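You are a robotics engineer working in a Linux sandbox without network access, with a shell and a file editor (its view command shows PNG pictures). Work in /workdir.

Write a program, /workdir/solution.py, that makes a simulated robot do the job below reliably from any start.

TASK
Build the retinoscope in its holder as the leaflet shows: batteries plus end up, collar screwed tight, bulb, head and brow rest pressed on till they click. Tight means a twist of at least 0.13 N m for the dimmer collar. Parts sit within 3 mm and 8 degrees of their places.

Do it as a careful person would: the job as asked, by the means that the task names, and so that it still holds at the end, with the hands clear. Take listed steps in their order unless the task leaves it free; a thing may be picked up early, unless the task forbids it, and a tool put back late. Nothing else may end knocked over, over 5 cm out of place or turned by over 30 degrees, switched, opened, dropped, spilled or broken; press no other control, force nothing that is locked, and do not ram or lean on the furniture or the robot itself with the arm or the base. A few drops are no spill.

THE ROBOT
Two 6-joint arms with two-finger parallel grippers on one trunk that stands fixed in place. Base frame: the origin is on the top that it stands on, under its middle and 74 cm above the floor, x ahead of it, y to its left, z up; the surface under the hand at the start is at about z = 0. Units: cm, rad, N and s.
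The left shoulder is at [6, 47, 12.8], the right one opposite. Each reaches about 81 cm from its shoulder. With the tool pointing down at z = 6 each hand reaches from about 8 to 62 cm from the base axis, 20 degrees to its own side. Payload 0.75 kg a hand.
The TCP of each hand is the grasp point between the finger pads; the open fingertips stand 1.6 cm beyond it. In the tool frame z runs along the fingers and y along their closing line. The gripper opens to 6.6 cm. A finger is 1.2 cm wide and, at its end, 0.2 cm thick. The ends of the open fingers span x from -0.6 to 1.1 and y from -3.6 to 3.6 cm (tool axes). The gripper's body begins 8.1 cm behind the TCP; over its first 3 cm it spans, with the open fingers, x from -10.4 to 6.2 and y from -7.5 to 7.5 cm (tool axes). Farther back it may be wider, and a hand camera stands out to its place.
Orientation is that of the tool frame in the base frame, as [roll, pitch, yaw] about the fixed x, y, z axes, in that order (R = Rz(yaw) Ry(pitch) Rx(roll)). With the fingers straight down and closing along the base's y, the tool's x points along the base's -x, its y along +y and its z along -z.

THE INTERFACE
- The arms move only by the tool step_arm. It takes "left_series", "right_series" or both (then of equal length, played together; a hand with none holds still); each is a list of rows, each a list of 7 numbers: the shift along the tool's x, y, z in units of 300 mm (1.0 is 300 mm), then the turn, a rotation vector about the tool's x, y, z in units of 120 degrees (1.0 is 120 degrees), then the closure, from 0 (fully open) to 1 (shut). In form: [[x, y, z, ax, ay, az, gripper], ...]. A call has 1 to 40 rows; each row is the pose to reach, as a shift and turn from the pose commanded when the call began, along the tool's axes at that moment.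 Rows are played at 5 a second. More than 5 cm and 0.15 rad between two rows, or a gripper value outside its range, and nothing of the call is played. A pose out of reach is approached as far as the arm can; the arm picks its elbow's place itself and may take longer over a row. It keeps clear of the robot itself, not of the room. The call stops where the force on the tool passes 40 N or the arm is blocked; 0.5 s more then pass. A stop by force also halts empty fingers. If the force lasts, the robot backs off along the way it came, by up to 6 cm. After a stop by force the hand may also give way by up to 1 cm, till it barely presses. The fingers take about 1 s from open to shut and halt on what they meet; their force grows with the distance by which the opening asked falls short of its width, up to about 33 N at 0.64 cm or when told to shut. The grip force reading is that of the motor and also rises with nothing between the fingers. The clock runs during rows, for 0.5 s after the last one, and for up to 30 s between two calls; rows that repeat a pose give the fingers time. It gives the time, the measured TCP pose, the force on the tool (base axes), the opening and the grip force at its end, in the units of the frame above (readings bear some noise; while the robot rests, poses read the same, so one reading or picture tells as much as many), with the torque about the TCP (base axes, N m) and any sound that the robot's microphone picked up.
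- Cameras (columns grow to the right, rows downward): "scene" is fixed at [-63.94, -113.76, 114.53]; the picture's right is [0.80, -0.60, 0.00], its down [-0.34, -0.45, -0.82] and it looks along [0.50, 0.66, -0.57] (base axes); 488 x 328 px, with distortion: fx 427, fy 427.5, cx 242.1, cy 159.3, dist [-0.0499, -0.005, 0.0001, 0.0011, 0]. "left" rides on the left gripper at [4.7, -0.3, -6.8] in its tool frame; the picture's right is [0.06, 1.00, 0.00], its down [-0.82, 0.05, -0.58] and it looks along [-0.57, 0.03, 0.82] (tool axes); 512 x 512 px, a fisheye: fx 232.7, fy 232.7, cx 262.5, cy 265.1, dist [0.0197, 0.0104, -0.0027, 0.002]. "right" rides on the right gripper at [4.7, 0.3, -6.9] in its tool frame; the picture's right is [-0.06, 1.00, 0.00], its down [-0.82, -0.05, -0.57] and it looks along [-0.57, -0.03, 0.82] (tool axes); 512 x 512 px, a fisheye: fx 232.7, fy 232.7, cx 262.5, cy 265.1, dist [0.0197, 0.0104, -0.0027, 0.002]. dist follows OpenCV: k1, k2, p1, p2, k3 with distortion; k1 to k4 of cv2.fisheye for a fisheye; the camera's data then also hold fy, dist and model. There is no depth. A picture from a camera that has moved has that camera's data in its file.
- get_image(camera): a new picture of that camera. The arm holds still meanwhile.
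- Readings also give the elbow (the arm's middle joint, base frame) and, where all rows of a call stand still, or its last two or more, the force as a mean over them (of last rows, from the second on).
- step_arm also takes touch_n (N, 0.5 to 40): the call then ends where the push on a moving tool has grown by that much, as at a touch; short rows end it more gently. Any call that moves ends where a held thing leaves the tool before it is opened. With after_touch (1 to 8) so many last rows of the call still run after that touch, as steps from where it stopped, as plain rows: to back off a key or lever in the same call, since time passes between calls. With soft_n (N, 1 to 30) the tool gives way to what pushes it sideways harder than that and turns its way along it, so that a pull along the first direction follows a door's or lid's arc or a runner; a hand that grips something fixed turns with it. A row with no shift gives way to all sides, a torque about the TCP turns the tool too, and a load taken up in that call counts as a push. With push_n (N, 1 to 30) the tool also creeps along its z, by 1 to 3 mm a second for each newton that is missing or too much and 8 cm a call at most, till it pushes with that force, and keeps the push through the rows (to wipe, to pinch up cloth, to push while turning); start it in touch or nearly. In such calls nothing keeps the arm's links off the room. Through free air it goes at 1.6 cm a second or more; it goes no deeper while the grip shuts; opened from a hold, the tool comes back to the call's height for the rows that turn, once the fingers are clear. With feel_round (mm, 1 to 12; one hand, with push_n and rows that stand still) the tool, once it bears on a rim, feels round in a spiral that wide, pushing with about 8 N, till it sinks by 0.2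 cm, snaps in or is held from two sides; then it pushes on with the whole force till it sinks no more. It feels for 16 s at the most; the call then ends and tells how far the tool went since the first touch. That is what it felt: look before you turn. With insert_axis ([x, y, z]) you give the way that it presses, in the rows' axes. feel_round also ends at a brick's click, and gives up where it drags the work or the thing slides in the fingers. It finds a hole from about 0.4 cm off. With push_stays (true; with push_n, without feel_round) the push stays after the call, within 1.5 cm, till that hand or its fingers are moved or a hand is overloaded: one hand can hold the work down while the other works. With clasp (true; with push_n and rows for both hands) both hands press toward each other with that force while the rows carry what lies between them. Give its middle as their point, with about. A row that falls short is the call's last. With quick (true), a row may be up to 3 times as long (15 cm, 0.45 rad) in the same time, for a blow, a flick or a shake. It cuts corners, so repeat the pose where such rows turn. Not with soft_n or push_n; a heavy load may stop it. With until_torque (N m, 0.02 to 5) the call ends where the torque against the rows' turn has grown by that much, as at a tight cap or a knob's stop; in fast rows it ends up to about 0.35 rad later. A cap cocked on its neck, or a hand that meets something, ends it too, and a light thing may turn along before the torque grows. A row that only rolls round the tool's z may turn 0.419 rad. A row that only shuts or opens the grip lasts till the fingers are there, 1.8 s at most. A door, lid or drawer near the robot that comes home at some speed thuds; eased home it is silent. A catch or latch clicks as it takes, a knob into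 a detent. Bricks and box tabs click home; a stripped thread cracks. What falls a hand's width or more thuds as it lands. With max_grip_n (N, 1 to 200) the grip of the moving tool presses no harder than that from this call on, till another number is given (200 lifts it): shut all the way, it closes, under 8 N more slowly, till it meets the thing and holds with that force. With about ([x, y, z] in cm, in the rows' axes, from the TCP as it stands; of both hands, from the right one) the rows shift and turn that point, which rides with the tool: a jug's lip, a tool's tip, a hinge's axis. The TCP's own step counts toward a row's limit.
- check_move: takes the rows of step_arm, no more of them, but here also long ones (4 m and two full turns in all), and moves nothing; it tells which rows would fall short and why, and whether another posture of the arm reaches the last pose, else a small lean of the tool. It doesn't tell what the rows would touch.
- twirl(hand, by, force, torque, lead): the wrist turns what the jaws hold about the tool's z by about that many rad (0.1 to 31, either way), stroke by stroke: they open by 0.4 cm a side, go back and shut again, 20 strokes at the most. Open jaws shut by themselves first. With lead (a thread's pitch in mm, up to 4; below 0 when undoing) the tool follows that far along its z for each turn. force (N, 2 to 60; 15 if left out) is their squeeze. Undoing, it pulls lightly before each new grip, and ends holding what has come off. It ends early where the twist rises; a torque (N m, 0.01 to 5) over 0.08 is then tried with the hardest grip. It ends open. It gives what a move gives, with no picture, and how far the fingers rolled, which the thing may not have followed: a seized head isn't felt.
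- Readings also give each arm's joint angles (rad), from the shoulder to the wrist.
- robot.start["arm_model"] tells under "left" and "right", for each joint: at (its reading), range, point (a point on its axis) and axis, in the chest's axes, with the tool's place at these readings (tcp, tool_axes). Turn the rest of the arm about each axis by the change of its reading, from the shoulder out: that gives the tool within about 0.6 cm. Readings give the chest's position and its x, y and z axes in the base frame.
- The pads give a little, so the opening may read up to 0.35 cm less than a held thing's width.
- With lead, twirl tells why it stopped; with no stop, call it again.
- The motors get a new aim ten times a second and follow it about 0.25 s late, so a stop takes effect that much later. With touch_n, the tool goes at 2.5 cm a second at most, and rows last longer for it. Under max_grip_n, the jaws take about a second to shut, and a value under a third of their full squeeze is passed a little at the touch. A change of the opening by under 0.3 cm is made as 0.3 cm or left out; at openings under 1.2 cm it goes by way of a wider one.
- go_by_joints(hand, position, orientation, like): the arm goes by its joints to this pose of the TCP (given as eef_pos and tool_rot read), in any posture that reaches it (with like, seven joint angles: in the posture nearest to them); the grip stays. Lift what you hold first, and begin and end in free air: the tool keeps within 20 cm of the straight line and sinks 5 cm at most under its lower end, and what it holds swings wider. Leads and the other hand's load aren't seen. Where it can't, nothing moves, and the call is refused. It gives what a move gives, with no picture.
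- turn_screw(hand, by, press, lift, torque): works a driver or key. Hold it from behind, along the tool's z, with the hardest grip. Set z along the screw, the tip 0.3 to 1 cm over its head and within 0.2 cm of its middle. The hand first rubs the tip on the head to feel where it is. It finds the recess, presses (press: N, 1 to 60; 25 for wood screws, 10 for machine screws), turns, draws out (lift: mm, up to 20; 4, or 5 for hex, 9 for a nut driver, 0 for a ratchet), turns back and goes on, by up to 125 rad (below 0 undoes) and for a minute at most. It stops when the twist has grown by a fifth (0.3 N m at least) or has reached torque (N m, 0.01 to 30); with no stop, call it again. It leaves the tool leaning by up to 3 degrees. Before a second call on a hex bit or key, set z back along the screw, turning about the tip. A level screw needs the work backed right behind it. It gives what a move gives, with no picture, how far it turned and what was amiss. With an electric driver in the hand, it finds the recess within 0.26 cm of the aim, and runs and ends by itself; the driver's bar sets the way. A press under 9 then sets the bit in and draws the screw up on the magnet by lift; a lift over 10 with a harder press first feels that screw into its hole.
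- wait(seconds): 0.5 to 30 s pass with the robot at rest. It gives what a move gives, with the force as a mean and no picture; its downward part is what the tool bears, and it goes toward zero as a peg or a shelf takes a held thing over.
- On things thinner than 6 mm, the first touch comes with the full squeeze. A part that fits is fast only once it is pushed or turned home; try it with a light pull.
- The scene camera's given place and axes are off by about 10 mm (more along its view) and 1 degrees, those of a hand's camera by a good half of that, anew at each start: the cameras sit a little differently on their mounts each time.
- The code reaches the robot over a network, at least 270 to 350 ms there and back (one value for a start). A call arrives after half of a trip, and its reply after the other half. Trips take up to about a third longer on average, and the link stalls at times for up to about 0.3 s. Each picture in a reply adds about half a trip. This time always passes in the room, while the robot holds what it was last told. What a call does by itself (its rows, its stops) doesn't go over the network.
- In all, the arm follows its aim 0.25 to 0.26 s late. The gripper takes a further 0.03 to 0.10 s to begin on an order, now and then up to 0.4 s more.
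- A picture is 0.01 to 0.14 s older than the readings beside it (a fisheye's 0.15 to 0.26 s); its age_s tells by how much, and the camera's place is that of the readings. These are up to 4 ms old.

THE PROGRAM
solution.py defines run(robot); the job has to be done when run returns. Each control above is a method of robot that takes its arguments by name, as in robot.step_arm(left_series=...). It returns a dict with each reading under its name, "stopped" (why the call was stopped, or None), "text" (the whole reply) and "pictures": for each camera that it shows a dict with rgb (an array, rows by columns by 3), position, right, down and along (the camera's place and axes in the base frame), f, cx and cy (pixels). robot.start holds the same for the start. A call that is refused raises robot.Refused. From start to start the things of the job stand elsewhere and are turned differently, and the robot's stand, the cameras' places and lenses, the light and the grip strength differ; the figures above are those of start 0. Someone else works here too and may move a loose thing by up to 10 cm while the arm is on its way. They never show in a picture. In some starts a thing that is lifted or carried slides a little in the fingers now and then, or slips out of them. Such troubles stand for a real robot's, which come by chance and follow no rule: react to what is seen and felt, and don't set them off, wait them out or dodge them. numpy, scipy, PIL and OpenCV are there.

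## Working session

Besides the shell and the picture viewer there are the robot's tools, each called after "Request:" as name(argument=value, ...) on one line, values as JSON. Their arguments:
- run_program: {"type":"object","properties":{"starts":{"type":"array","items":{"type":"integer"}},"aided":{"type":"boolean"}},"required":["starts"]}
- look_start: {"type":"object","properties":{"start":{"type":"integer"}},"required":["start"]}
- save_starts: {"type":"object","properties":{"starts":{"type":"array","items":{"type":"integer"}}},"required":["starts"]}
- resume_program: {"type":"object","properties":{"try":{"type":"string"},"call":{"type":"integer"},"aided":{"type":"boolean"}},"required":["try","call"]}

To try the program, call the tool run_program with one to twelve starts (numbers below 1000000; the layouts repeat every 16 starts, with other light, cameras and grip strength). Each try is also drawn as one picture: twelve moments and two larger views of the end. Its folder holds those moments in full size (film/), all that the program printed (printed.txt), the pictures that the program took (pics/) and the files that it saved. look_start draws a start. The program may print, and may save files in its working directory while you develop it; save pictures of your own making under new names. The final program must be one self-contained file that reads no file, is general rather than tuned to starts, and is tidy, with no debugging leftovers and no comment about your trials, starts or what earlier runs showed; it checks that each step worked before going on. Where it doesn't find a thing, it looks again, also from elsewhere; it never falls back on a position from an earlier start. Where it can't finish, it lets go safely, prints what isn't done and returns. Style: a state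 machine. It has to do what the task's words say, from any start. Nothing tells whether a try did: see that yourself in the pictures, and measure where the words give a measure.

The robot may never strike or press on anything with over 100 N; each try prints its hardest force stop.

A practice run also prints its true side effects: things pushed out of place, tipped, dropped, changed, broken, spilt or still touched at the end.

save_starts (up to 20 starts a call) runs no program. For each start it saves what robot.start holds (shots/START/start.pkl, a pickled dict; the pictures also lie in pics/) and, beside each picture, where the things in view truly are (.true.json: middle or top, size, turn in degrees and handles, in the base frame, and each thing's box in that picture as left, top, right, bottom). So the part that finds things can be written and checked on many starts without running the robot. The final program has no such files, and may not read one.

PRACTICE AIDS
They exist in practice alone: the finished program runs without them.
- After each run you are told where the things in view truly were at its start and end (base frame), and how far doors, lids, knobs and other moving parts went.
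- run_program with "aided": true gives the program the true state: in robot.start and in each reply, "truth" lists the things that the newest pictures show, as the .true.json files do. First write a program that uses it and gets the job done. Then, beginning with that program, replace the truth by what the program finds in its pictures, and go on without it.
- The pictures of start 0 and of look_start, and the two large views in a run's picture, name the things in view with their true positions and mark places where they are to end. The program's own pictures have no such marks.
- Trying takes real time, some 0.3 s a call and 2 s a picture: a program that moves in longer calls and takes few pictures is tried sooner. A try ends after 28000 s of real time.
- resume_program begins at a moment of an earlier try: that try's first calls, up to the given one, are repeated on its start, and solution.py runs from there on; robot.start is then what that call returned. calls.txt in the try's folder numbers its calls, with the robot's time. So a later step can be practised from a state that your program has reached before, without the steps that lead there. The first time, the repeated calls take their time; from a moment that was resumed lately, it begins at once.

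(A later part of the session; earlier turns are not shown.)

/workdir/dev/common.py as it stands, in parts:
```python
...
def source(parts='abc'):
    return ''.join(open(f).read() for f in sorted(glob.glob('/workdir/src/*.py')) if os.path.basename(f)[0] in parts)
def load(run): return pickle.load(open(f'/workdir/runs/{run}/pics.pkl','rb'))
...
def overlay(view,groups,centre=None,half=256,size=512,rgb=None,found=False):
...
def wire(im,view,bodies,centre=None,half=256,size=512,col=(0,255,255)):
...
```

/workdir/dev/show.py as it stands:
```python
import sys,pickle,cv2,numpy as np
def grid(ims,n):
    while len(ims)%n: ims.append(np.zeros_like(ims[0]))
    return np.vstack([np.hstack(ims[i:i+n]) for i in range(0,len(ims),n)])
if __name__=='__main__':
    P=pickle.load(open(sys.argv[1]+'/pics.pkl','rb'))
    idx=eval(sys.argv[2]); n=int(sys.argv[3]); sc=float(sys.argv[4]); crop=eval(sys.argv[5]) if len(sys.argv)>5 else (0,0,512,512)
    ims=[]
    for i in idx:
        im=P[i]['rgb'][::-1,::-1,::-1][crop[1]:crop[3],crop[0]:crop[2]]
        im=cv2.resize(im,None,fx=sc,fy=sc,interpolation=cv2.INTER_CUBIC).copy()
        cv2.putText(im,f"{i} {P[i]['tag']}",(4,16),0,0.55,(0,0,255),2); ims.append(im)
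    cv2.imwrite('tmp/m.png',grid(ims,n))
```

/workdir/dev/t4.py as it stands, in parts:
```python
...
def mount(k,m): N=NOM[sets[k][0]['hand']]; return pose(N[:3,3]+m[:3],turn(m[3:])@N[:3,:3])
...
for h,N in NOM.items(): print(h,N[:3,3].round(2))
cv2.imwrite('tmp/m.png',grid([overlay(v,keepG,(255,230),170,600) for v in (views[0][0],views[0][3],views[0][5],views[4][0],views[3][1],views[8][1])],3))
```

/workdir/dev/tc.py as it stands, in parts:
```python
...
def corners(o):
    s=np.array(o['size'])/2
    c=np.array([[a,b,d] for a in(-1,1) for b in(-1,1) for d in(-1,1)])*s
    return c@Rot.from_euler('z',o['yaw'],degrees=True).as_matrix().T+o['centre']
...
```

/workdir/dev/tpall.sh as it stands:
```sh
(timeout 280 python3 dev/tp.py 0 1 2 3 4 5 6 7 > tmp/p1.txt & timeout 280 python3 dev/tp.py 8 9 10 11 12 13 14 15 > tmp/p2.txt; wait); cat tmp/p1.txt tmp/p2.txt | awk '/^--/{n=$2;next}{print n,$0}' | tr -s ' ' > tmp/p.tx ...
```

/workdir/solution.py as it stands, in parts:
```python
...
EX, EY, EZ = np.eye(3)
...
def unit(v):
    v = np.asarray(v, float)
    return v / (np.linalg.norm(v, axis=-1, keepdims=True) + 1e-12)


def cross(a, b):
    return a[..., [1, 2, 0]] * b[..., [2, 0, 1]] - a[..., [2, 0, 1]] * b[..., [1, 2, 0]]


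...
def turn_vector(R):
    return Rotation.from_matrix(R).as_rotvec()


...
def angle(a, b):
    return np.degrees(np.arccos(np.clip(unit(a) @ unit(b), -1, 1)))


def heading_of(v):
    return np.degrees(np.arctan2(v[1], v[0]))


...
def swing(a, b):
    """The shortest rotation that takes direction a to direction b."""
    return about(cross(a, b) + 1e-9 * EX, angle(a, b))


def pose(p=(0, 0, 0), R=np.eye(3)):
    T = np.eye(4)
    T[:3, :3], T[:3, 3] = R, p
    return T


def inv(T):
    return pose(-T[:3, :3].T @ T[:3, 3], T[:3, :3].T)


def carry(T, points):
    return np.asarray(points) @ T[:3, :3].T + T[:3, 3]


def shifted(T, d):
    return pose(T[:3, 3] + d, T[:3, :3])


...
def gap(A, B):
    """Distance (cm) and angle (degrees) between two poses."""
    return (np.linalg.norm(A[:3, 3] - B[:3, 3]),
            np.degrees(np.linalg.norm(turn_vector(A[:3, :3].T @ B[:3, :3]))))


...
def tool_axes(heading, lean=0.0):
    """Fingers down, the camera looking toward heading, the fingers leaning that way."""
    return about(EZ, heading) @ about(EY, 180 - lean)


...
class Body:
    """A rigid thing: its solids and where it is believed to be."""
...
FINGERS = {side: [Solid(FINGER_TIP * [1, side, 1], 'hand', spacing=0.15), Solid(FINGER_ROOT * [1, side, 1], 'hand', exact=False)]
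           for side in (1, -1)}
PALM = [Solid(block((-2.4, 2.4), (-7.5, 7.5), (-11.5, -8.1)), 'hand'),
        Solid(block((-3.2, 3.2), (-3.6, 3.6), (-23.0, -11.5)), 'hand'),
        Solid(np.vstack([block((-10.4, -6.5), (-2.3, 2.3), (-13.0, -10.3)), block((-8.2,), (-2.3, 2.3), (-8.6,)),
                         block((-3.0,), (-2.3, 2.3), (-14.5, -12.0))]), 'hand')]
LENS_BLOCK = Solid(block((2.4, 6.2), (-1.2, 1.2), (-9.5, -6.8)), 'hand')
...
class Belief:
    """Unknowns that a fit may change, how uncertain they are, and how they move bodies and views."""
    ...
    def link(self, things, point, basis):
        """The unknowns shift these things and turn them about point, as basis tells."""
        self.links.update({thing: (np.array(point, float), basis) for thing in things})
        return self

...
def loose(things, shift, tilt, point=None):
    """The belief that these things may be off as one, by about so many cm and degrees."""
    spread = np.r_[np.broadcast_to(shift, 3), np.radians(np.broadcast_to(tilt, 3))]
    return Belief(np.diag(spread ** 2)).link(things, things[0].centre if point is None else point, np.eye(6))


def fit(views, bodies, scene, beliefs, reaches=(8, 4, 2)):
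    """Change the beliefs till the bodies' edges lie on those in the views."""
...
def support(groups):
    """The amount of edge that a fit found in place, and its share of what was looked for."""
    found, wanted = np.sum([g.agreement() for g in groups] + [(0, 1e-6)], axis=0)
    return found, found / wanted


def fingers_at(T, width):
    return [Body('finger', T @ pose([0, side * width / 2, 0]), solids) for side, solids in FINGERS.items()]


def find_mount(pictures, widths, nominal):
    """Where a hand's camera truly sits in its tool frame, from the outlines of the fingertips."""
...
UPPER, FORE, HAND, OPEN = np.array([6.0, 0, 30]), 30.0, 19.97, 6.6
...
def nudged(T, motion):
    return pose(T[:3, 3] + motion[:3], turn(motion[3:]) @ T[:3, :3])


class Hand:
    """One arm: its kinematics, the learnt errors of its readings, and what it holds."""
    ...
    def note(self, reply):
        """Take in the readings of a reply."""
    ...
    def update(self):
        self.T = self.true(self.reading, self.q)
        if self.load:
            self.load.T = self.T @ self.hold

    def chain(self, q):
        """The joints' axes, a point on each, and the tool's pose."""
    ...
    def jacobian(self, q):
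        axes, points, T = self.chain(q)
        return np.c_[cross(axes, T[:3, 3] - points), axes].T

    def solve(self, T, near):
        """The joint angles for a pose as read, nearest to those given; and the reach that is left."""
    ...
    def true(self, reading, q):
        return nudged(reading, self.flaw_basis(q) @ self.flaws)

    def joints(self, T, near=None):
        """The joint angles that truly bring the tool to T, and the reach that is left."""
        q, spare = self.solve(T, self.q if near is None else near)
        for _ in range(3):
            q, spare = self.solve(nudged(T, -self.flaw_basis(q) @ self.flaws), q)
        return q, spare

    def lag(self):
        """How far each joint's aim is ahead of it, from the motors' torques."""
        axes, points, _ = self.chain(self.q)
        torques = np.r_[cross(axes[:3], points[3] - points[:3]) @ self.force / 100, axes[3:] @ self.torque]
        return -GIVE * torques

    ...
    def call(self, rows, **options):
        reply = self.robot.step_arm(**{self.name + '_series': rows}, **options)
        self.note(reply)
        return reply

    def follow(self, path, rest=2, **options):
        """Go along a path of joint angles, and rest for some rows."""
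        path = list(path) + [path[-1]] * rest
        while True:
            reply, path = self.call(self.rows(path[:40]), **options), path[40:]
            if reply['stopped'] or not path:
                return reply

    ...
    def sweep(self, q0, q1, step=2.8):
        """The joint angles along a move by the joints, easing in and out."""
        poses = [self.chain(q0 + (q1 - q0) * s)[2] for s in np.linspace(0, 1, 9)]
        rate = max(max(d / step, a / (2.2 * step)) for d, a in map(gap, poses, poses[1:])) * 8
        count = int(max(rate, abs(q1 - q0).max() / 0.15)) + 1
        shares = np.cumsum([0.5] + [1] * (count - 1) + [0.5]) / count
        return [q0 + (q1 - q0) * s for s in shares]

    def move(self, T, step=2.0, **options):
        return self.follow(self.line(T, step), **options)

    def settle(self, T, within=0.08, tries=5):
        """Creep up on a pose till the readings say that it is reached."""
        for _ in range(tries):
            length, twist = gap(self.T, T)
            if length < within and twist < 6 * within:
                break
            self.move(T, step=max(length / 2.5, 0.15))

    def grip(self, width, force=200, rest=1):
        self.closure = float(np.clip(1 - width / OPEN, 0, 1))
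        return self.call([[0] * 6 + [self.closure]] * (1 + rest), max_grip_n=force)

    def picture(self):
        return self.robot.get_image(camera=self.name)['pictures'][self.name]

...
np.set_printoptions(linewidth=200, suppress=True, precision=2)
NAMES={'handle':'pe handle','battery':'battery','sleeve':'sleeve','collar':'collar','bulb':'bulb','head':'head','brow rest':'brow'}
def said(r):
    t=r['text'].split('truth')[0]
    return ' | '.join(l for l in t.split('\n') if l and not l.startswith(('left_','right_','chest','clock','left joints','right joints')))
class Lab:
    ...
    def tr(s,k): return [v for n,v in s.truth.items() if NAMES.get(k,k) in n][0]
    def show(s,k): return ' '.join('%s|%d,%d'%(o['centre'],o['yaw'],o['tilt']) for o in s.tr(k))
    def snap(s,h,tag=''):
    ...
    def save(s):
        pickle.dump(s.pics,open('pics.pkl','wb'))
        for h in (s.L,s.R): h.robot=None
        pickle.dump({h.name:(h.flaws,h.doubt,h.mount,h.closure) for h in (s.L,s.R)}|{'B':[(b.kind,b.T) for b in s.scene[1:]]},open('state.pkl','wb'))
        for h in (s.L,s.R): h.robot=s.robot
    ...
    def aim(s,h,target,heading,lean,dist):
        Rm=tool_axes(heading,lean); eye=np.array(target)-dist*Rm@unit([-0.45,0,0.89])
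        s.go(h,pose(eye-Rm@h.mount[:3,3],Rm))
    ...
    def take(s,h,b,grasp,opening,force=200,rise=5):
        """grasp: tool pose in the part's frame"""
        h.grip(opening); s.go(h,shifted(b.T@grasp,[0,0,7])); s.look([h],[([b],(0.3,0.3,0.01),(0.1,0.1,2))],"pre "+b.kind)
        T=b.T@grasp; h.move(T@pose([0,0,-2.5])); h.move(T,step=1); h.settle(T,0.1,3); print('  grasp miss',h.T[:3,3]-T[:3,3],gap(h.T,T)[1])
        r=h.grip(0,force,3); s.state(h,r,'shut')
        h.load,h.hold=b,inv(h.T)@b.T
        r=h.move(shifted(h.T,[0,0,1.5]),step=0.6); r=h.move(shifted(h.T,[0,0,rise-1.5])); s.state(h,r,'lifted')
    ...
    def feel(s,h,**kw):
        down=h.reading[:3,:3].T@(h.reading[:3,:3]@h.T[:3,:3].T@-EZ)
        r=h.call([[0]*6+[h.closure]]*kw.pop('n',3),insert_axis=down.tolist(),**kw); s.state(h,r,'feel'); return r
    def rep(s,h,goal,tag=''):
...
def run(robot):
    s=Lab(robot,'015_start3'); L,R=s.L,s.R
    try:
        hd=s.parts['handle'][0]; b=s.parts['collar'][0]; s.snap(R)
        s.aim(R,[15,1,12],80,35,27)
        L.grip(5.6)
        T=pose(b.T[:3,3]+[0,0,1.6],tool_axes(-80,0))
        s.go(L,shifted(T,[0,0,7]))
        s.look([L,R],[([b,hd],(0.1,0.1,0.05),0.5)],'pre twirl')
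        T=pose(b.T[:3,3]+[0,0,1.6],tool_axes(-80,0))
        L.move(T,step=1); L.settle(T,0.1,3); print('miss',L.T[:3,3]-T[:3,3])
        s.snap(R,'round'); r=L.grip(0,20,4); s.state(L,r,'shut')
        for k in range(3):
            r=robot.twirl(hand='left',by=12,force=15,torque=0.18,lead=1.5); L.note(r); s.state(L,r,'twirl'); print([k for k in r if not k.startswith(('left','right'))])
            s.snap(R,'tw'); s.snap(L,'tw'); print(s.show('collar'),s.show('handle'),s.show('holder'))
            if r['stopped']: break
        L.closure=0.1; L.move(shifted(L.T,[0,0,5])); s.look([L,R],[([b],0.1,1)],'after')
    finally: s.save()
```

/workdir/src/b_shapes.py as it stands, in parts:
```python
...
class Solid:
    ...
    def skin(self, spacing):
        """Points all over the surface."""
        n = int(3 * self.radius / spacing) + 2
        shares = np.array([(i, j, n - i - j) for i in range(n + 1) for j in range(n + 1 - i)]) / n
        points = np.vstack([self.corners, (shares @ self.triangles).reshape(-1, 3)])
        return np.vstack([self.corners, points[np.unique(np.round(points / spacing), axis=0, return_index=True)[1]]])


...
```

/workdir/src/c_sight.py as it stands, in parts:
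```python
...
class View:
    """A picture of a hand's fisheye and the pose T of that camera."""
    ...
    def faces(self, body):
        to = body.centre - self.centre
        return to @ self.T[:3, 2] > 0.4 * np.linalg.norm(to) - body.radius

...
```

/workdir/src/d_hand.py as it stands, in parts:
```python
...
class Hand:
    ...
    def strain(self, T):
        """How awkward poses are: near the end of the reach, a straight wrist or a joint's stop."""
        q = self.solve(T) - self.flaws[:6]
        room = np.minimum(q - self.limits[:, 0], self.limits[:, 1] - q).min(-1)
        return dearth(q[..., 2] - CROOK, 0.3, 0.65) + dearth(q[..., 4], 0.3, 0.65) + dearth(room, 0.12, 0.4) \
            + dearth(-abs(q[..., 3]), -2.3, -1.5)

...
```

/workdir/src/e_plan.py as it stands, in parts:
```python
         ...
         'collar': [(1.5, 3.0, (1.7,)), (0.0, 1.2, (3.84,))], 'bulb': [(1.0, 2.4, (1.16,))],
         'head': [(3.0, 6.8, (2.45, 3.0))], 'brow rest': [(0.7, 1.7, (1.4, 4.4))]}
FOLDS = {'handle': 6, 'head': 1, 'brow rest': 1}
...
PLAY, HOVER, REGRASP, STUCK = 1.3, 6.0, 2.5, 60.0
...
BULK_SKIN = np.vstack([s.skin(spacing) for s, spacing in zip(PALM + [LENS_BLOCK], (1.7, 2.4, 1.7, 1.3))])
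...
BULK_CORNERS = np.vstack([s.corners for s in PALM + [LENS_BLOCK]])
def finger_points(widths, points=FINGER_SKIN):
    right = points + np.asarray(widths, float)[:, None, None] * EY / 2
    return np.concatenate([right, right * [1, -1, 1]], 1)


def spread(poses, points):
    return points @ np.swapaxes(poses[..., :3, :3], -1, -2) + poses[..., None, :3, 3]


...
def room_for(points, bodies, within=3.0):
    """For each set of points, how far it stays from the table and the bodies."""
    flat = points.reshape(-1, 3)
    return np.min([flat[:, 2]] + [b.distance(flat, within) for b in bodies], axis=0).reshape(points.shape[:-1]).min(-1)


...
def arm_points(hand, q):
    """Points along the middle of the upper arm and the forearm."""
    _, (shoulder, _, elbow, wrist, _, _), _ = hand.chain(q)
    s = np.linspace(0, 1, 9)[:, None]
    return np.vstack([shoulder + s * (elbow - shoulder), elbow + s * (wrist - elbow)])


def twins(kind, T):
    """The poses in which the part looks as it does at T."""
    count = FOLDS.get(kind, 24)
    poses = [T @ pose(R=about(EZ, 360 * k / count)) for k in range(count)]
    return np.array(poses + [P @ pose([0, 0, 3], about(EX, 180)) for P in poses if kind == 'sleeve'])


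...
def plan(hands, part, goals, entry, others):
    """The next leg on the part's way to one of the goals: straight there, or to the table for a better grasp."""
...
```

```bash
cd /workdir
cat > src/f_cell.py <<'E'


# ---------------------------------------------------------------- the workplace

PARKS = {'left': pose([26, 30, 24], tool_axes(-45)), 'right': pose([27, -36, 24], tool_axes(30))}
COARSE_FINGER = np.vstack([s.skin(1.2) for s in FINGERS[1]])
DRIFT = np.diag(np.r_[[0] * 9, [0.0015] * 3, [0.04] * 3, [0] * 7] ** 2)


class Trouble(Exception):
    """A step did not work."""


class Cell:
    """The two hands, the things that are known to be around, and moves that keep clear of them."""

    def __init__(self, robot):
        self.robot = robot
        self.hands = [Hand(robot, 'left'), Hand(robot, 'right')]
        self.fixtures = [Body('mast', pose()), Body('leaflet', pose())]
        self.board = self.holder = None
        self.loose, self.stack = [], []

    @property
    def marks(self):
        return [b for b in (self.board, self.holder) if b]

    @property
    def scene(self):
        return self.fixtures + self.marks + self.loose + self.stack

    def without(self, part):
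        return [b for b in self.scene if b is not part]

    def other(self, hand):
        return self.hands[hand is self.hands[0]]

    def rooms(self, hand, path):
        """How far the hand, its load and its arm stay from everything else along a path."""
        tools = np.array([hand.true(hand.chain(q)[2], q) for q in path])
        points = [finger_points([hand.width], COARSE_FINGER)[0], BULK_SKIN]
        points += [carry(hand.hold, hand.load.corners[::3])] if hand.load else []
        arms, others = np.array([arm_points(hand, q) for q in path]), self.without(hand.load)
        far = self.other(hand)
        far = np.vstack([arm_points(far, far.q), carry(far.T, np.vstack([BULK_CORNERS, np.zeros(3)]))])
        near = np.concatenate([arms, spread(tools, np.vstack([BULK_CORNERS, np.zeros(3)]))], 1)
        apart = np.linalg.norm(near[:, :, None] - far, axis=-1).min((1, 2)) - 6
        own = np.linalg.norm(spread(tools, PALM[2].corners)[:, :, None] - arms[:, None, 9:], axis=-1).min((1, 2))
        return tools, np.min([room_for(spread(tools, np.vstack(points)), others), apart, 3 * (own - 3.3),
                              room_for(arms[:, 3:], others, 7) - 3.5], axis=0)

    def route(self, hand, q):
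        """A path of joint angles to q that keeps clear of things."""
        rng = np.random.default_rng(0)
        lifts = sorted(((a, b) for a in (0, 0.12, 0.3, 0.55) for b in (0, 0.12, 0.3, 0.55)), key=sum)
        raise_arm = np.array([0, -1, 0, 0, 0.6, 0])
        detours = [[end + lift * raise_arm for end, lift in ((hand.q, a), (q, b)) if lift] for a, b in lifts]
        for _ in range(40):
            middle = (hand.q + q) / 2 + 0.4 * raise_arm + rng.normal(0, [0.35, 0.15, 0.25, 0.4, 0.3, 0.7])
            detours.append([hand.q + 0.15 * raise_arm, middle, q + 0.15 * raise_arm])
        best = (-np.inf, None)
        for vias in detours:
            vias = [np.clip(v, np.maximum(hand.limits[:, 0] + 0.1, [-9, -9, 0.5, -9, 0.3, -9]), hand.limits[:, 1] - 0.1)
                    for v in vias]
            stops = [hand.q] + vias + [q]
            path = [p for a, b in zip(stops, stops[1:]) for p in hand.sweep(a, b)]
            tools, rooms = self.rooms(hand, [hand.q] + path)
            wanted = np.min([rooms[k] - 0.3 + 0.25 * np.linalg.norm(tools[:, :3, 3] - tools[k, :3, 3], axis=1)
                             for k in (0, -1)] + [np.full(len(rooms), 2.5)], axis=0)
            if (rooms >= wanted).all():
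                return path
            best = max(best, (np.where(rooms < wanted, rooms, 9).min(), path), key=lambda b: b[0])
        if best[0] < 1.0:
            raise Trouble(f'no free way for the {hand.name} hand')
        return best[1]

    def travel(self, hand, T):
        far = self.other(hand)
        if gap(far.T, PARKS[far.name])[0] > 3 and gap(T, PARKS[hand.name])[0] > 3:
            self.travel(far, PARKS[far.name])
        if hand.follow(self.route(hand, hand.joints(T)))['stopped'] or gap(hand.T, T)[0] > 1.5:
            raise Trouble(f'the {hand.name} hand did not get to its place')

    def shoot(self, hand):
        view = hand.view(hand.picture())
        far = self.other(hand)
        view.blockers += [Body('palm', far.T, PALM + [LENS_BLOCK])] + [Body('palm', f.T, f.solids) for f in fingers_at(far.T, far.width)]
        return view

    def look(self, hand, bodies, beliefs, reaches=(8, 4, 2)):
        """Take a picture, and correct the arm's errors and the beliefs about these bodies by it."""
        view = self.shoot(hand)
        riders = [view] + view.blockers[:2] + [hand.load] * bool(hand.load)
        arm = Belief(hand.doubt + DRIFT).link(riders, hand.T[:3, 3], view.basis)
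        slid = [loose([self.board], (0.04, 0.04, 1e-3), (0.01, 0.01, 0.2))]
        groups = fit([view], self.marks + bodies, self.scene, [arm] + slid + beliefs, reaches)
        held = hand.load.T if hand.load else None
        hand.flaws, hand.doubt = hand.flaws + arm.moved, arm.doubt
        hand.update()
        if hand.load:
            hand.hold = inv(hand.T) @ held
            hand.update()
        return groups
E
cat > exp/lab2.py <<'E'

import pickle, time
np.set_printoptions(linewidth=200, suppress=True, precision=2)
NAMES={'handle':'pe handle','battery':'battery','sleeve':'sleeve','collar':'collar','bulb':'bulb','head':'head','brow rest':'brow'}
def said(r):
    t=r['text'].split('truth')[0]
    t=' | '.join(l for l in t.split('\n') if l and not l.startswith(('left_','right_','chest','clock','left joints','right joints','stops so')))
    return t.replace('; the commanded pose is now the measured one','').replace(' tool went since the first touch',' went').replace('stopped in row','stop')
class Spy:
    """robot wrapper that keeps truth and pictures"""
    def __init__(s,robot): s.r=robot; s.start=robot.start; s.Refused=robot.Refused; s.truth={}; s.pics=[]; s.tell(robot.start); s.clock=0
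    def tell(s,r):
        T=r.get('truth') or []
        for n in {o['name'] for o in T}: s.truth[n]=[o for o in T if o['name']==n]
    def __getattr__(s,n):
        def f(**k):
            r=getattr(s.r,n)(**k); s.tell(r); s.clock=r.get('clock',s.clock)
            if n=='get_image': s.last=r.get('truth')
            elif said(r): print('      ~%.0f'%s.clock,n,{a:b for a,b in k.items() if not a.endswith('series') and a!='insert_axis'},said(r))
            return r
        return f
    def tr(s,k): return ([v for n,v in s.truth.items() if NAMES.get(k,k) in n]+[[]])[0]
    def show(s,k): return ' '.join('%s|%d,%d'%(str(o['centre']).replace(' ',''),o['yaw'],o['tilt']) for o in s.tr(k))
def logged(Base):
  class Logged(Base):
    tag=''
    def shoot(s,h):
        orig=h.picture; got=[]
        h.picture=lambda: got.append(orig()) or got[0]
        v=super().shoot(h); del h.picture
        v.rec=dict(got[0],tag=s.tag,hand=h.name,tool=h.reading.copy(),q=h.q.copy(),width=h.width,truth=s.robot.last,force=h.force,mount=h.mount,T=v.T.copy(),scene=[(b.kind,b.T.copy()) for b in s.scene],clock=s.robot.clock)
        v.rec['before']=(v.rec['T'],v.rec['scene']); s.robot.pics.append(v.rec); s.view=v
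        return v
    def look(s,h,bodies,beliefs,*a,**k):
        before=[b.T.copy() for b in bodies]; t0=h.T
        G=super().look(h,bodies,beliefs,*a,**k); v=s.view
        v.rec['T']=v.T.copy(); v.rec['scene']=[(b.kind,b.T.copy()) for b in s.scene]
        print('  #%d look %s %s t%.0f arm %.2f/%.1f marks'%(len(s.robot.pics)-1,s.tag,h.name[0],s.robot.clock,*gap(t0,h.T)),np.array([support([g for g in G if g.body is b])[1] for b in s.marks]))
        for b,T in list(zip(bodies,before))[:2]:
            print('     %s d'%b.kind,b.centre-carry(T,b.middle),'%.1f'%gap(T,b.T)[1],'sup %d %.2f'%support([g for g in G if g.body is b]),'at',b.centre,'y%d t%.1f'%(heading_of(b.T[:3,0]),angle(b.axis,EZ)),'T',s.robot.show(b.kind))
        return G
    def save(s): pickle.dump(s.robot.pics,open('pics.pkl','wb'))
    def seed(s):
        """survey seeded by the cached true layout"""
        LAY=pickle.load(open('/workdir/tmp/layouts.pkl','rb')); c=np.array(s.robot.tr('holder')[0]['centre'][:2])
        n=min(LAY,key=lambda n:np.linalg.norm(LAY[n][1][1][:2,3]-c)); B=[Body(k,T) for k,T in LAY[n]]
        s.board,s.holder,s.loose=B[0],B[1],B[2:]; V=[]; s.tag='survey'
        for h,shots in zip(s.hands,((([22,4,0],-50,10,28),([18,2,0],-110,15,29),([18,-3,0],-80,25,33)),(([17,-12,0],45,0,28),([17,0,0],85,15,31),([14,-14,0],120,0,28),([14,-16,0],75,-10,27)))):
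            W=[]
            for i,(target,heading,lean,dist) in enumerate(shots):
                Rm=tool_axes(heading,lean); s.travel(h,pose(np.array(target)-dist*Rm@unit([-0.45,0,0.89])-Rm@h.mount[:3,3],Rm))
                if i==1: h.grip(3.0)
                W.append(s.shoot(h))
                if i==1: h.grip(OPEN)
            h.mount=find_mount([v.rec for v in W],[v.rec['width'] for v in W],h.nominal); V+=W
        for v in V: v.T=v.tool@v.hand.mount; v.blockers=v.blockers[:2]
        B=[Belief(h.doubt) for h in s.hands]
        for v in V: B[s.hands.index(v.hand)].link([v]+v.blockers,v.tool[:3,3],v.basis)
        G=fit(V,s.marks,s.scene,B+[loose([v]+v.blockers,0.04,0.1) for v in V]+[loose([b],(0.04,0.04,1e-3),(1e-2,1e-2,0.5)) for b in s.marks],(28,20,12,8,4,3,2))
        for h,b in zip(s.hands,B): h.flaws+=b.moved; h.doubt=b.doubt; h.update()
        for v in V: v.rec['T']=v.T.copy()
        print('survey',n,np.array([support([g for g in G if g.view is v])[1] for v in V]))
  return Logged
def text(l):
    P=l.start@l.grasp; Q=l.goal@l.grasp; f=lambda T:'%d/%d'%(heading_of(cross(T[:3,1],EZ)),np.degrees(np.arctan2(-T[2,0],-T[2,2])))
    return '%s %s->%s c%.1f w%.1f tcp %s %s'%(l.hand.name[0],f(P),f(Q),l.cost,l.width,l.grasp[:3,3],'final' if l.final else 'stage %s tilt %d'%(l.goal[:2,3],angle(l.goal[:3,2],EZ)))
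E
cat > exp/e14.py <<'E'
HOME={'handle':(1.2,2.2),'battery':(9.8,2.2),'collar':(11.3,0.7),'bulb':(13.0,1.0),'sleeve':(12.4,1.6),'head':(14.0,1.5),'brow rest':(20.2,0.6)}
class Exp(logged(Cell)):
    def rep(s,h,goal,tag=''):
        b=h.load; print('  ',tag,'off',b.T[:3,3]-goal[:3,3],'rot',np.degrees(turn_vector(b.T[:3,:3]@goal[:3,:3].T)),'F',h.force,'M',h.torque,'w',h.width)
    def pick(s,leg,b):
        h=leg.hand; s.tag='pre '+b.kind
        s.travel(h,b.T@leg.grasp@pose([0,0,-HOVER])); h.grip(leg.width+PLAY)
        s.look(h,[b],[loose([b],(0.3,0.3,0.02),(0.5,0.5,4))])
        T=b.T@leg.grasp; h.move(T@pose([0,0,-2])); h.move(T,step=0.7); h.settle(T,0.08,3); print('   grasp miss',h.T[:3,3]-T[:3,3],'%.1f'%gap(h.T,T)[1],'F',h.force)
        h.grip(0,200,5); w=h.width
        h.load,h.hold=b,inv(h.T)@b.T; h.hold[1,3]-=carry(h.hold,b.middle)[1]
        h.move(shifted(h.T,[0,0,1.5]),step=0.6); h.move(shifted(h.T,[0,0,2.5])); print('   width',w,h.width,'of',leg.width)
    def sway(s): return loose(s.stack,(0.02,0.02,0.01),(0.6,0.6,1),s.stack[0].T[:3,3])
    def aimed(s,b,goal):
        if s.stack:
            hd=s.stack[0]; goal=pose(hd.T[:3,3]+hd.axis*(goal[2,3]-1.2),goal[:3,:3])
        return goal if b.kind in FOLDS else pose(goal[:3,3],swing(b.axis,EZ)@b.T[:3,:3])
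    def push(s,h,n=3,**kw):
        return h.call([[0]*6+[h.closure]]*n,insert_axis=(-h.T[2,:3]).tolist(),**kw)
    def check(s,h,b,tag,doubt=0.15):
        s.tag=tag+' '+b.kind; return s.look(h,[b]+s.stack[::-1],[loose([b],doubt,2.5)]+([s.sway()] if s.stack else []))
    def insert(s,leg,b,entry):
        h=leg.hand; s.travel(h,shifted(leg.goal,[0,0,entry+2.5])@inv(h.hold))
        for attempt in range(3):
            s.check(h,b,'above'); goal=s.aimed(b,leg.goal)
            T=shifted(goal,[0,0,entry+0.5])@inv(h.hold); h.move(T,step=0.5); h.settle(T,0.1,3); s.rep(h,goal,'over')
            s.push(h,push_n=6,feel_round=4); s.rep(h,goal,'felt'); s.check(h,b,'in')
            if b.T[2,3]<goal[2,3]+entry-0.35: return goal
            h.move(shifted(h.T,[0,0,2.5]),step=0.7)
        raise Trouble('not in')
    def release(s,leg):
        h=leg.hand; h.load=None; h.grip(leg.width+PLAY,200,3); h.move(shifted(h.T,[0,0,1.5]),step=0.7); h.move(shifted(h.T,[0,0,3.5]))
    def set_down(s,leg,b):
        h=leg.hand; s.travel(h,shifted(leg.goal,[0,0,3])@inv(h.hold)); s.tag='over table'; s.look(h,[b],[loose([b],0.1,2)])
        h.move(shifted(leg.goal,[0,0,0.5])@inv(h.hold),step=0.8); h.move(shifted(leg.goal,[0,0,-0.1])@inv(h.hold),step=0.15); s.rep(h,leg.goal,'down')
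        s.release(leg); b.T=leg.goal; s.tag='put'; s.look(h,[b],[loose([b],(0.4,0.4,0.02),(0.5,0.5,6))])
    def vertical(s,point):
        C=[(h.strain(pose(point,tool_axes(a)))+0.3*abs(h.solve(pose(point,tool_axes(a)))[5]),i,a) for i,h in enumerate(s.hands) for a in range(0,360,15)]
        c,i,a=min(C); return s.hands[i],tool_axes(a)
    def tighten(s,b):
        h,R=s.vertical(b.T[:3,3]+[0,0,1.2]); s.travel(h,pose(b.T[:3,3]+[0,0,7],R)); h.grip(5.6); s.tag='pre twirl'
        s.look(h,s.stack[::-1],[s.sway(),loose([b],0.05,1)])
        T=pose(b.T[:3,3]+[0,0,1.2],R); h.move(T,step=1); h.settle(T,0.1,3); h.grip(0,20,5); print('   shut',h.width,h.T[:3,3],h.force,'q',h.q)
        for k in range(3):
            r=s.robot.twirl(hand=h.name,by=12,force=15,torque=0.18,lead=1.5); h.note(r); print('   twirled',h.width,h.T[:3,3],h.force,h.torque,'q',h.q)
            s.shoot(h); print('    ',s.robot.show('collar'),s.robot.show('handle'),s.robot.show('holder'))
            if r['stopped']: break
        h.closure=0.1; h.move(shifted(h.T,[0,0,6])); s.tag='tight'; s.look(h,s.stack[::-1],[s.sway(),loose([b],(0.02,0.02,0.3),0.2)])
    def job(s):
        s.seed()
        for kind in ('handle','battery','battery','collar','bulb','sleeve','head','brow rest'):
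            b=[b for b in s.loose if b.kind==kind][0]; z,entry=HOME[kind]
            while True:
                goal=s.holder.T@pose([0,0,z]); leg=plan(s.hands,b,twins(kind,goal),entry,s.without(b)); print('==',kind,text(leg))
                s.pick(leg,b)
                if leg.final: break
                s.set_down(leg,b)
            goal=s.insert(leg,b,entry); h=leg.hand
            if kind in('bulb','head','brow rest'):
                for f in (12,18,24,30):
                    r=s.push(h,10,push_n=f); s.rep(h,goal,'push %d'%f)
                    if 'click' in r['text'].split('truth')[0]: break
                s.check(h,b,'pressed'); h.move(shifted(h.T,[0,0,0.1]))
            s.release(leg); s.loose.remove(b)
            if kind=='battery': b.T=pose(goal[:3,3]*[1,1,0]+[0,0,1.7+5*sum(p.kind==kind for p in s.stack)]); s.shoot(h); print('   ',s.robot.show(kind)); s.stack.append(b); continue
            b.T=goal; s.check(h,b,'left',(0.1,0.1,0.2) if kind!='handle' else (0.02,0.02,0.02)); s.stack.append(b)
            if kind=='collar': s.tighten(b)
def run(robot):
    s=Exp(Spy(robot))
    try: s.job()
    except Trouble as e: print('TROUBLE',e)
    finally: s.save()
E
cat src/*.py exp/lab2.py exp/e14.py > solution.py
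```

```text
(no output)
```

Request:
run_program(starts=[3,4], aided=true)

```text
start 3: the program crashed; ended at 152 s after 55 calls; force stops 0; side effects: none; picture: runs/017_start3/film.png
truly, at the start (base frame, cm): handle holder middle [15.2, 1.3, 1.7], turned -160.0 degrees; retinoscope handle middle [18.5, -13.0, 6.2], turned -90.0 degrees; battery middle [5.6, -19.3, 3.3], turned 145.0 degrees; battery middle [12.6, -25.1, 3.3], turned -50.0 degrees; focusing sleeve middle [12.5, -19.1, 2.3], turned 90.0 degrees; dimmer collar middle [18.5, -19.0, 2.3], turned -90.0 degrees; retinoscope bulb middle [10.6, -15.7, 1.4], turned -134.0 degrees; retinoscope head middle [18.6, -25.0, 4.2], turned -90.0 degrees; brow rest middle [6.6, -24.6, 1.8], turned -90.0 degrees; retinoscope leaflet middle [54.1, -5.3, 13.3], turned -86.0 degrees; retinoscope board middle [12.5, -19.1, 1.4], turned -90.0 degrees
truly, at the end (base frame, cm): handle holder middle [15.2, 1.3, 1.7], turned -160.0 degrees; retinoscope handle middle [6.5, -1.8, 2.3], turned -28.0 degrees; battery middle [5.6, -19.3, 3.3], turned 145.0 degrees; battery middle [12.6, -25.1, 3.3], turned -50.0 degrees; focusing sleeve middle [12.5, -19.1, 2.3], turned 90.0 degrees; dimmer collar middle [18.5, -19.0, 2.3], turned -90.0 degrees; retinoscope bulb middle [10.6, -15.7, 1.4], turned -134.0 degrees; retinoscope head middle [18.6, -25.0, 4.2], turned -90.0 degrees; brow rest middle [6.6, -24.6, 1.8], turned -90.0 degrees; retinoscope board middle [12.5, -19.1, 1.4], turned -90.0 degrees; retinoscope leaflet middle [54.1, -5.3, 13.3], turned -86.0 degrees
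1
      ~120 step_arm {'push_n': 6, 'feel_round': 4} the right went: [0.22, 0.41, -0.3]
   felt off [0.4  0.83 1.74] rot [ 0.68 -0.8  -0.51] F [ 0.39 -2.12  9.  ] M [-0.66 -0.16 -0.03] w 3.1
  #11 look in handle r t120 arm 0.16/0.1 marks [0.68 0.54]
     handle d [-0.05 -0.18  0.24] 1.2 sup 15 0.23 at [15.5   1.86  8.58] y139 t0.2 T [15.4,1.8,8.8]|140,2
  #12 look above handle r t123 arm 0.15/0.1 marks [0.6  0.61]
     handle d [-0.07 -0.18 -0.  ] 2.4 sup 19 0.26 at [14.31  1.96 11.17] y140 t2.5 T [14.4,2.0,11.4]|140,2
   over off [ 0.01 -0.02  2.64] rot [-0.03  0.09  0.09] F [ 1.85 13.34 -1.28] M [-0.26  0.07  0.01] w 3.1
      ~146 step_arm {'push_n': 6, 'feel_round': 4} the right went: [0.19, 0.5, -0.39]
   felt off [0.47 0.93 1.54] rot [ 2.22 -0.77  0.22] F [-0.51  0.74  8.41] M [-0.53 -0.18 -0.05] w 3.1
  #13 look in handle r t146 arm 0.18/0.1 marks [0.7  0.56]
     handle d [-0.03 -0.22  0.22] 0.4 sup 14 0.22 at [15.6   1.78  8.36] y140 t2.1 T [15.6,1.7,8.8]|140,2
Traceback (most recent call last):
  File "solution.py", line 1188, in run
    try: s.job()
         ~~~~~^^
  File "solution.py", line 1184, in job
    b.T=goal; s.check(h,b,'left',(0.1,0.1,0.2) if kind!='handle' else (0.02,0.02,0.02)); s.stack.append(b)
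              ~~~~~~~^^^^^^^^^^^^^^^^^^^^^^^^^^^^^^^^^^^^^^^^^^^^^^^^^^^^^^^^^^^^^^^^^^
  File "solution.py", line 1139, in check
    s.tag=tag+' '+b.kind; return s.look(h,[b]+s.stack[::-1],[loose([b],doubt,2.5)]+([s.sway()] if s.stack else []))
                                 ~~~~~~^^^^^^^^^^^^^^^^^^^^^^^^^^^^^^^^^^^^^^^^^^^^^^^^^^^^^^^^^^^^^^^^^^^^^^^^^^^^
  File "solution.py", line 1088, in look
    G=super().look(h,bodies,beliefs,*a,**k); v=s.view
  File "solution.py", line 1045, in look
    groups = fit([view], self.marks + bodies, self.scene, [arm] + slid + beliefs, reaches)
  File "solution.py", line 513, in fit
    groups = [(Edges(view, body, scene + view.blockers), links) for view, body, links in pairs]
               ~~~~~^^^^^^^^^^^^^^^^^^^^^^^^^^^^^^^^^^^
  File "solution.py", line 415, in __init__
    keep &= (paint[1] != paint[2]) & (owner[1:3] == scene.index(body)).any(0)
                                                    ~~~~~~~~~~~^^^^^^
ValueError: <<run_path>.Body object at 0x7efd3bf483e0> is not in list

start 4: the program crashed; ended at 99 s after 40 calls; force stops 0; side effects: none; picture: runs/017_start4/film.png
truly, at the start (base frame, cm): handle holder middle [17.7, 6.6, 1.7], turned -44.0 degrees; retinoscope handle middle [20.2, -8.7, 6.2], turned -90.0 degrees; battery middle [0.5, -22.2, 1.3], turned -89.0 degrees; battery middle [14.8, -23.6, 3.3], turned 79.0 degrees; focusing sleeve middle [14.2, -8.7, 2.3], turned -90.0 degrees; dimmer collar middle [20.2, -14.7, 2.3], turned -90.0 degrees; retinoscope bulb middle [8.2, -8.7, 2.5], turned -90.0 degrees; retinoscope head middle [13.5, -15.9, 4.3], turned -180.0 degrees; brow rest middle [5.3, -15.0, 1.5], turned -114.0 degrees; orange t-shirt middle [30.2, 48.7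, 2.8], its own corners (two of the hem, then the upper outer ends) [[23.9, 50.5, 0.2], [26.8, 41.8, 0.2], [29.8, 39.1, 0.1], [25.8, 56.9, 0.1]], the middle of its top edge [40.2, 46.6, 0.2], 20% lying open; retinoscope board middle [14.2, -14.7, 1.4], turned -90.0 degrees
truly, at the end (base frame, cm): handle holder middle [17.7, 6.6, 1.7], turned -44.0 degrees; retinoscope handle middle [17.7, 6.6, 6.6], turned -164.0 degrees; battery middle [0.5, -22.2, 1.3], turned -89.0 degrees; battery middle [14.8, -23.6, 3.3], turned 79.0 degrees; focusing sleeve middle [14.2, -8.7, 2.3], turned -90.0 degrees; dimmer collar middle [20.2, -14.7, 2.3], turned -90.0 degrees; retinoscope head middle [13.5, -15.8, 4.4], turned -180.0 degrees; brow rest middle [5.3, -15.0, 1.5], turned -114.0 degrees; retinoscope board middle [14.2, -14.7, 1.4], turned -90.0 degrees; orange t-shirt middle [30.2, 48.7, 2.8], its own corners (two of the hem, then the upper outer ends) [[23.9, 50.5, 0.2], [26.8, 41.8, 0.2], [29.8, 39.1, 0.1], [25.8, 56.9, 0.1]], the middle of its top edge [40.2, 46.6, 0.2], 20% lying open; retinoscope leaflet middle [50.0, 4.9, 13.3], turned -69.0 degrees
ey 4 [0.52 0.51 0.48 0.54 0.55 0.58 0.52]
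== handle r 0/0->-73/0 c0.1 w3.2 tcp [0.   0.33 6.1 ] final
  #7 look pre handle r t52 arm 0.20/0.2 marks [0.52 0.42]
     handle d [-0.05  0.05 -0.  ] 1.2 sup 41 0.42 at [20.19 -8.66  6.19] y-90 t0.2 T [20.2,-8.7,6.2]|-90,0
   grasp miss [ 0.01  0.04 -0.04] 0.2 F [0.39 1.15 4.21]
   width 3.16 3.16 of 3.2
  #8 look above handle r t66 arm 0.16/0.5 marks [0.   0.49]
     handle d [ 0.08 -0.09  0.23] 0.6 sup 8 0.10 at [17.65  6.58 11.35] y-163 t0.8 T [17.6,6.6,9.9]|-162,1
   over off [ 0.04 -0.07  2.64] rot [-0.08 -0.14  0.1 ] F [ -2.47 -11.89  -1.6 ] M [ 0.12  0.07 -0.01] w 3.16
      ~93 step_arm {'push_n': 6, 'feel_round': 4} the right went: [-0.06, 0.31, -0.12]
   felt off [-0.02  0.5   1.34] rot [ 0.76 -0.1  -0.49] F [ 0.   -0.38  9.26] M [-0.11  0.07 -0.05] w 3.16
  #9 look in handle r t93 arm 0.09/0.4 marks [0.   0.48]
     handle d [-0.12 -0.14  0.11] 1.3 sup 4 0.07 at [17.53  6.91  8.05] y-164 t1.4 T [17.6,6.9,6.7]|-163,3
Traceback (most recent call last):
  File "solution.py", line 1188, in run
    try: s.job()
         ~~~~~^^
  File "solution.py", line 1184, in job
    b.T=goal; s.check(h,b,'left',(0.1,0.1,0.2) if kind!='handle' else (0.02,0.02,0.02)); s.stack.append(b)
              ~~~~~~~^^^^^^^^^^^^^^^^^^^^^^^^^^^^^^^^^^^^^^^^^^^^^^^^^^^^^^^^^^^^^^^^^^
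  File "solution.py", line 1139, in check
    s.tag=tag+' '+b.kind; return s.look(h,[b]+s.stack[::-1],[loose([b],doubt,2.5)]+([s.sway()] if s.stack else []))
                                 ~~~~~~^^^^^^^^^^^^^^^^^^^^^^^^^^^^^^^^^^^^^^^^^^^^^^^^^^^^^^^^^^^^^^^^^^^^^^^^^^^^
  File "solution.py", line 1088, in look
    G=super().look(h,bodies,beliefs,*a,**k); v=s.view
  File "solution.py", line 1045, in look
    groups = fit([view], self.marks + bodies, self.scene, [arm] + slid + beliefs, reaches)
  File "solution.py", line 513, in fit
    groups = [(Edges(view, body, scene + view.blockers), links) for view, body, links in pairs]
               ~~~~~^^^^^^^^^^^^^^^^^^^^^^^^^^^^^^^^^^^
  File "solution.py", line 415, in __init__
    keep &= (paint[1] != paint[2]) & (owner[1:3] == scene.index(body)).any(0)
                                                    ~~~~~~~~~~~^^^^^^
ValueError: <<run_path>.Body object at 0x7f3f8dc703e0> is not in list
```

```bash
cd /workdir; cat > dev/view.py <<'E'
"""view.py RUN idx [half] [size] [ncols] [before]: pictures with the believed scene drawn in"""
from common import *
exec(source('abc'))
P=load(sys.argv[1]); idx=eval(sys.argv[2]); a=sys.argv[3:]+['']*5; half=int(a[0] or 150); size=int(a[1] or 400); n=int(a[2] or 4); ims=[]
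for i in idx:
    p=P[i]; v=View(p); T,scene=p['before'] if a[3]=='b' else (p['T'],p['scene']); v.T=T; c=eval(a[4] or '(258,215)')
    im=overlay(v,[],c,half,size)
    if a[3]!='n': wire(im,v,[Body(k,T) for k,T in scene if k not in('mast','leaflet','board') and v.faces(Body(k,T))],c,half,size)
    cv2.putText(im,f"{i} {p['tag']}",(4,14),0,0.5,(0,0,255),1,cv2.LINE_AA); ims.append(im)
cv2.imwrite('tmp/m.png',grid(ims,min(n,len(ims))))
E
head -22 runs/017_start3/printed.txt | cut -c1-200; python3 dev/view.py 017_start3 "[8,9,10,11]" 200 380; cp tmp/m.png tmp/m1.png;  python3 dev/view.py 017_start4 "[7,8,9,9]" 200 380; python3 -c "
import cv2,numpy as np; cv2.imwrite('tmp/m.png',np.vstack([cv2.imread('tmp/m1.png'),cv2.imread('tmp/m.png')]))"
```

```text
survey 3 [0.55 0.55 0.49 0.59 0.54 0.56 0.53]
== handle r -15/0->-145/0 c0.1 w3.2 tcp [0.09 0.32 9.  ] final
  #7 look pre handle r t46 arm 0.08/0.0 marks [0.55 0.45]
     handle d [-0.1   0.13  0.  ] 0.1 sup 35 0.45 at [ 18.39 -12.93   6.2 ] y-90 t0.1 T [18.5,-13.0,6.2]|-90,0
   grasp miss [-0.01  0.   -0.06] 0.2 F [ 1.19  3.73 -4.31]
   width 3.08 3.08 of 3.2
  #8 look above handle r t69 arm 0.15/0.2 marks [0.61 0.58]
     handle d [ 0.08 -0.1  -0.12] 0.8 sup 24 0.29 at [15.25  1.23 11.06] y140 t0.9 T [15.1,1.2,10.9]|140,1
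   over off [ 0.05 -0.09  2.72] rot [-0.13 -0.05 -0.22] F [-0.79  0.27 -6.76] M [ 0.22 -0.14 -0.03] w 3.08
      ~95 step_arm {'push_n': 6, 'feel_round': 4} the right went: [0.2, 0.31, -0.3]
   felt off [0.39 0.94 1.99] rot [ 2.62 -0.76 -0.62] F [ 0.16 -0.52  8.57] M [-0.51 -0.35 -0.04] w 3.1
  #9 look in handle r t95 arm 0.15/0.1 marks [0.66 0.55]
     handle d [-0.04 -0.32  0.18] 2.9 sup 23 0.28 at [15.51  1.65  8.77] y139 t0.9 T [15.4,1.6,8.8]|140,0
  #10 look above handle r t98 arm 0.10/0.2 marks [0.59 0.61]
     handle d [-0.04 -0.08 -0.05] 0.9 sup 26 0.32 at [14.62  1.74 11.21] y140 t1.8 T [14.6,1.8,11.3]|140,1
   over off [-0.03 -0.02  2.68] rot [ 0.   -0.13 -0.1 ] F [-1.17 -8.02 -2.53] M [-0.17  0.15  0.08] w 3.1
      ~120 step_arm {'push_n': 6, 'feel_round': 4} the right went: [0.22, 0.41, -0.3]
   felt off [0.4  0.83 1.74] rot [ 0.68 -0.8  -0.51] F [ 0.39 -2.12  9.  ] M [-0.66 -0.16 -0.03] w 3.1
  #11 look in handle r t120 arm 0.16/0.1 marks [0.68 0.54]
     handle d [-0.05 -0.18  0.24] 1.2 sup 15 0.23 at [15.5   1.86  8.58] y139 t0.2 T [15.4,1.8,8.8]|140,2
  #12 look above handle r t123 arm 0.15/0.1 marks [0.6  0.61]
     handle d [-0.07 -0.18 -0.  ] 2.4 sup 19 0.26 at [14.31  1.96 11.17] y140 t2.5 T [14.4,2.0,11.4]|140,2
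```

View /workdir/tmp/m.png

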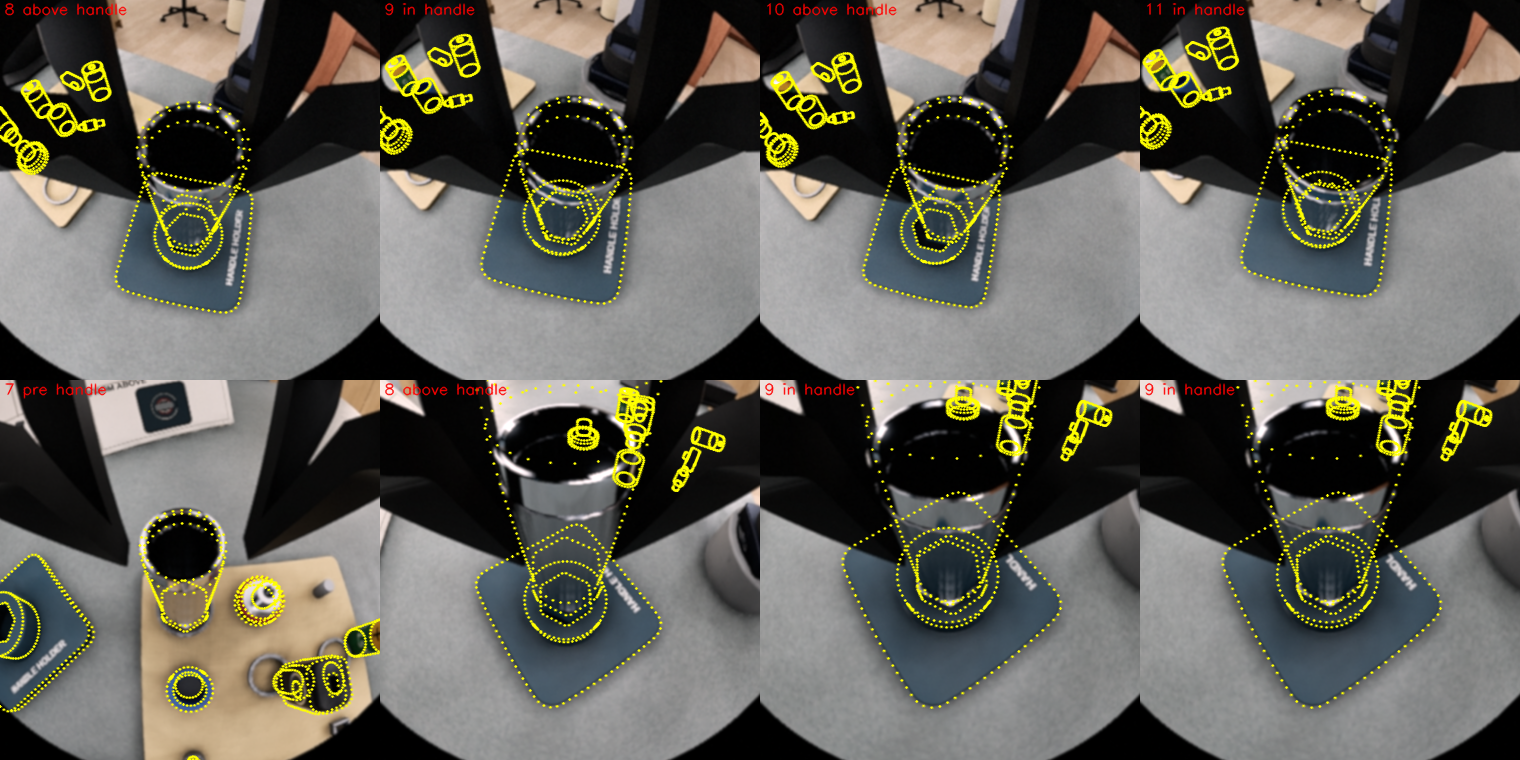

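```bash
cd /workdir; cat > exp/e15.py <<'E'
def run(robot):
    s=logged(Cell)(Spy(robot)); L,R=s.hands; log=[]
    s.board=Body('board',pose([12,-19,9])); s.holder=Body('holder',pose([15,1,9]))
    for h,T in ((R,pose([19,2,21],tool_axes(70,15))),(L,pose([19,4,21],tool_axes(-80,0)))):
        s.travel(h,T)
        r=h.call([[0]*7]*5); aim=nudged(h.reading,h.jacobian(h.q)@h.lag()); base=aim.copy()
        def go(offsets,tag,show=True):
            nonlocal aim
            rows=[]
            for o in offsets:
                D=inv(aim)@shifted(base,o); rows.append(np.r_[D[:3,3]/30,turn_vector(D[:3,:3])/np.radians(120),0].tolist())
            h.call(rows); aim=shifted(base,offsets[-1]); lag=(h.solve(aim)-h.q)*1e3
            log.append((h.name,tag,aim,h.reading,h.q,h.force,h.torque,s.robot.clock))
            if show: print(h.name[0],tag,'at',h.reading[:3,3]-base[:3,3],'lag',lag.round(1),'est',(h.lag()*1e3).round(1))
        def cycle(x,y,step=0.25): return [[x,y,z] for z in (0.7,1.4,2,2)]+[[x,y,z] for z in np.arange(2-step,-0.01,-step)]+[[x,y,0]]*2
        for k in range(5): go(cycle(0,0),'A')
        for x,y in ((0.1,0),(0.2,0),(0.1,0),(0,0),(0,0.1),(0,0.2),(0,0)): go(cycle(x,y),'B %s %s'%(x,y))
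        for z in np.arange(0.1,0.9,0.1): go([[0,0,-z]]*2,'C %.1f'%z)
        for z in (0,0): go([[0,0,-0.8]]*10,'rest')
    pickle.dump(log,open('log.pkl','wb'))
E
cat src/*.py exp/lab2.py exp/e15.py > solution.py
```

```text
(no output)
```

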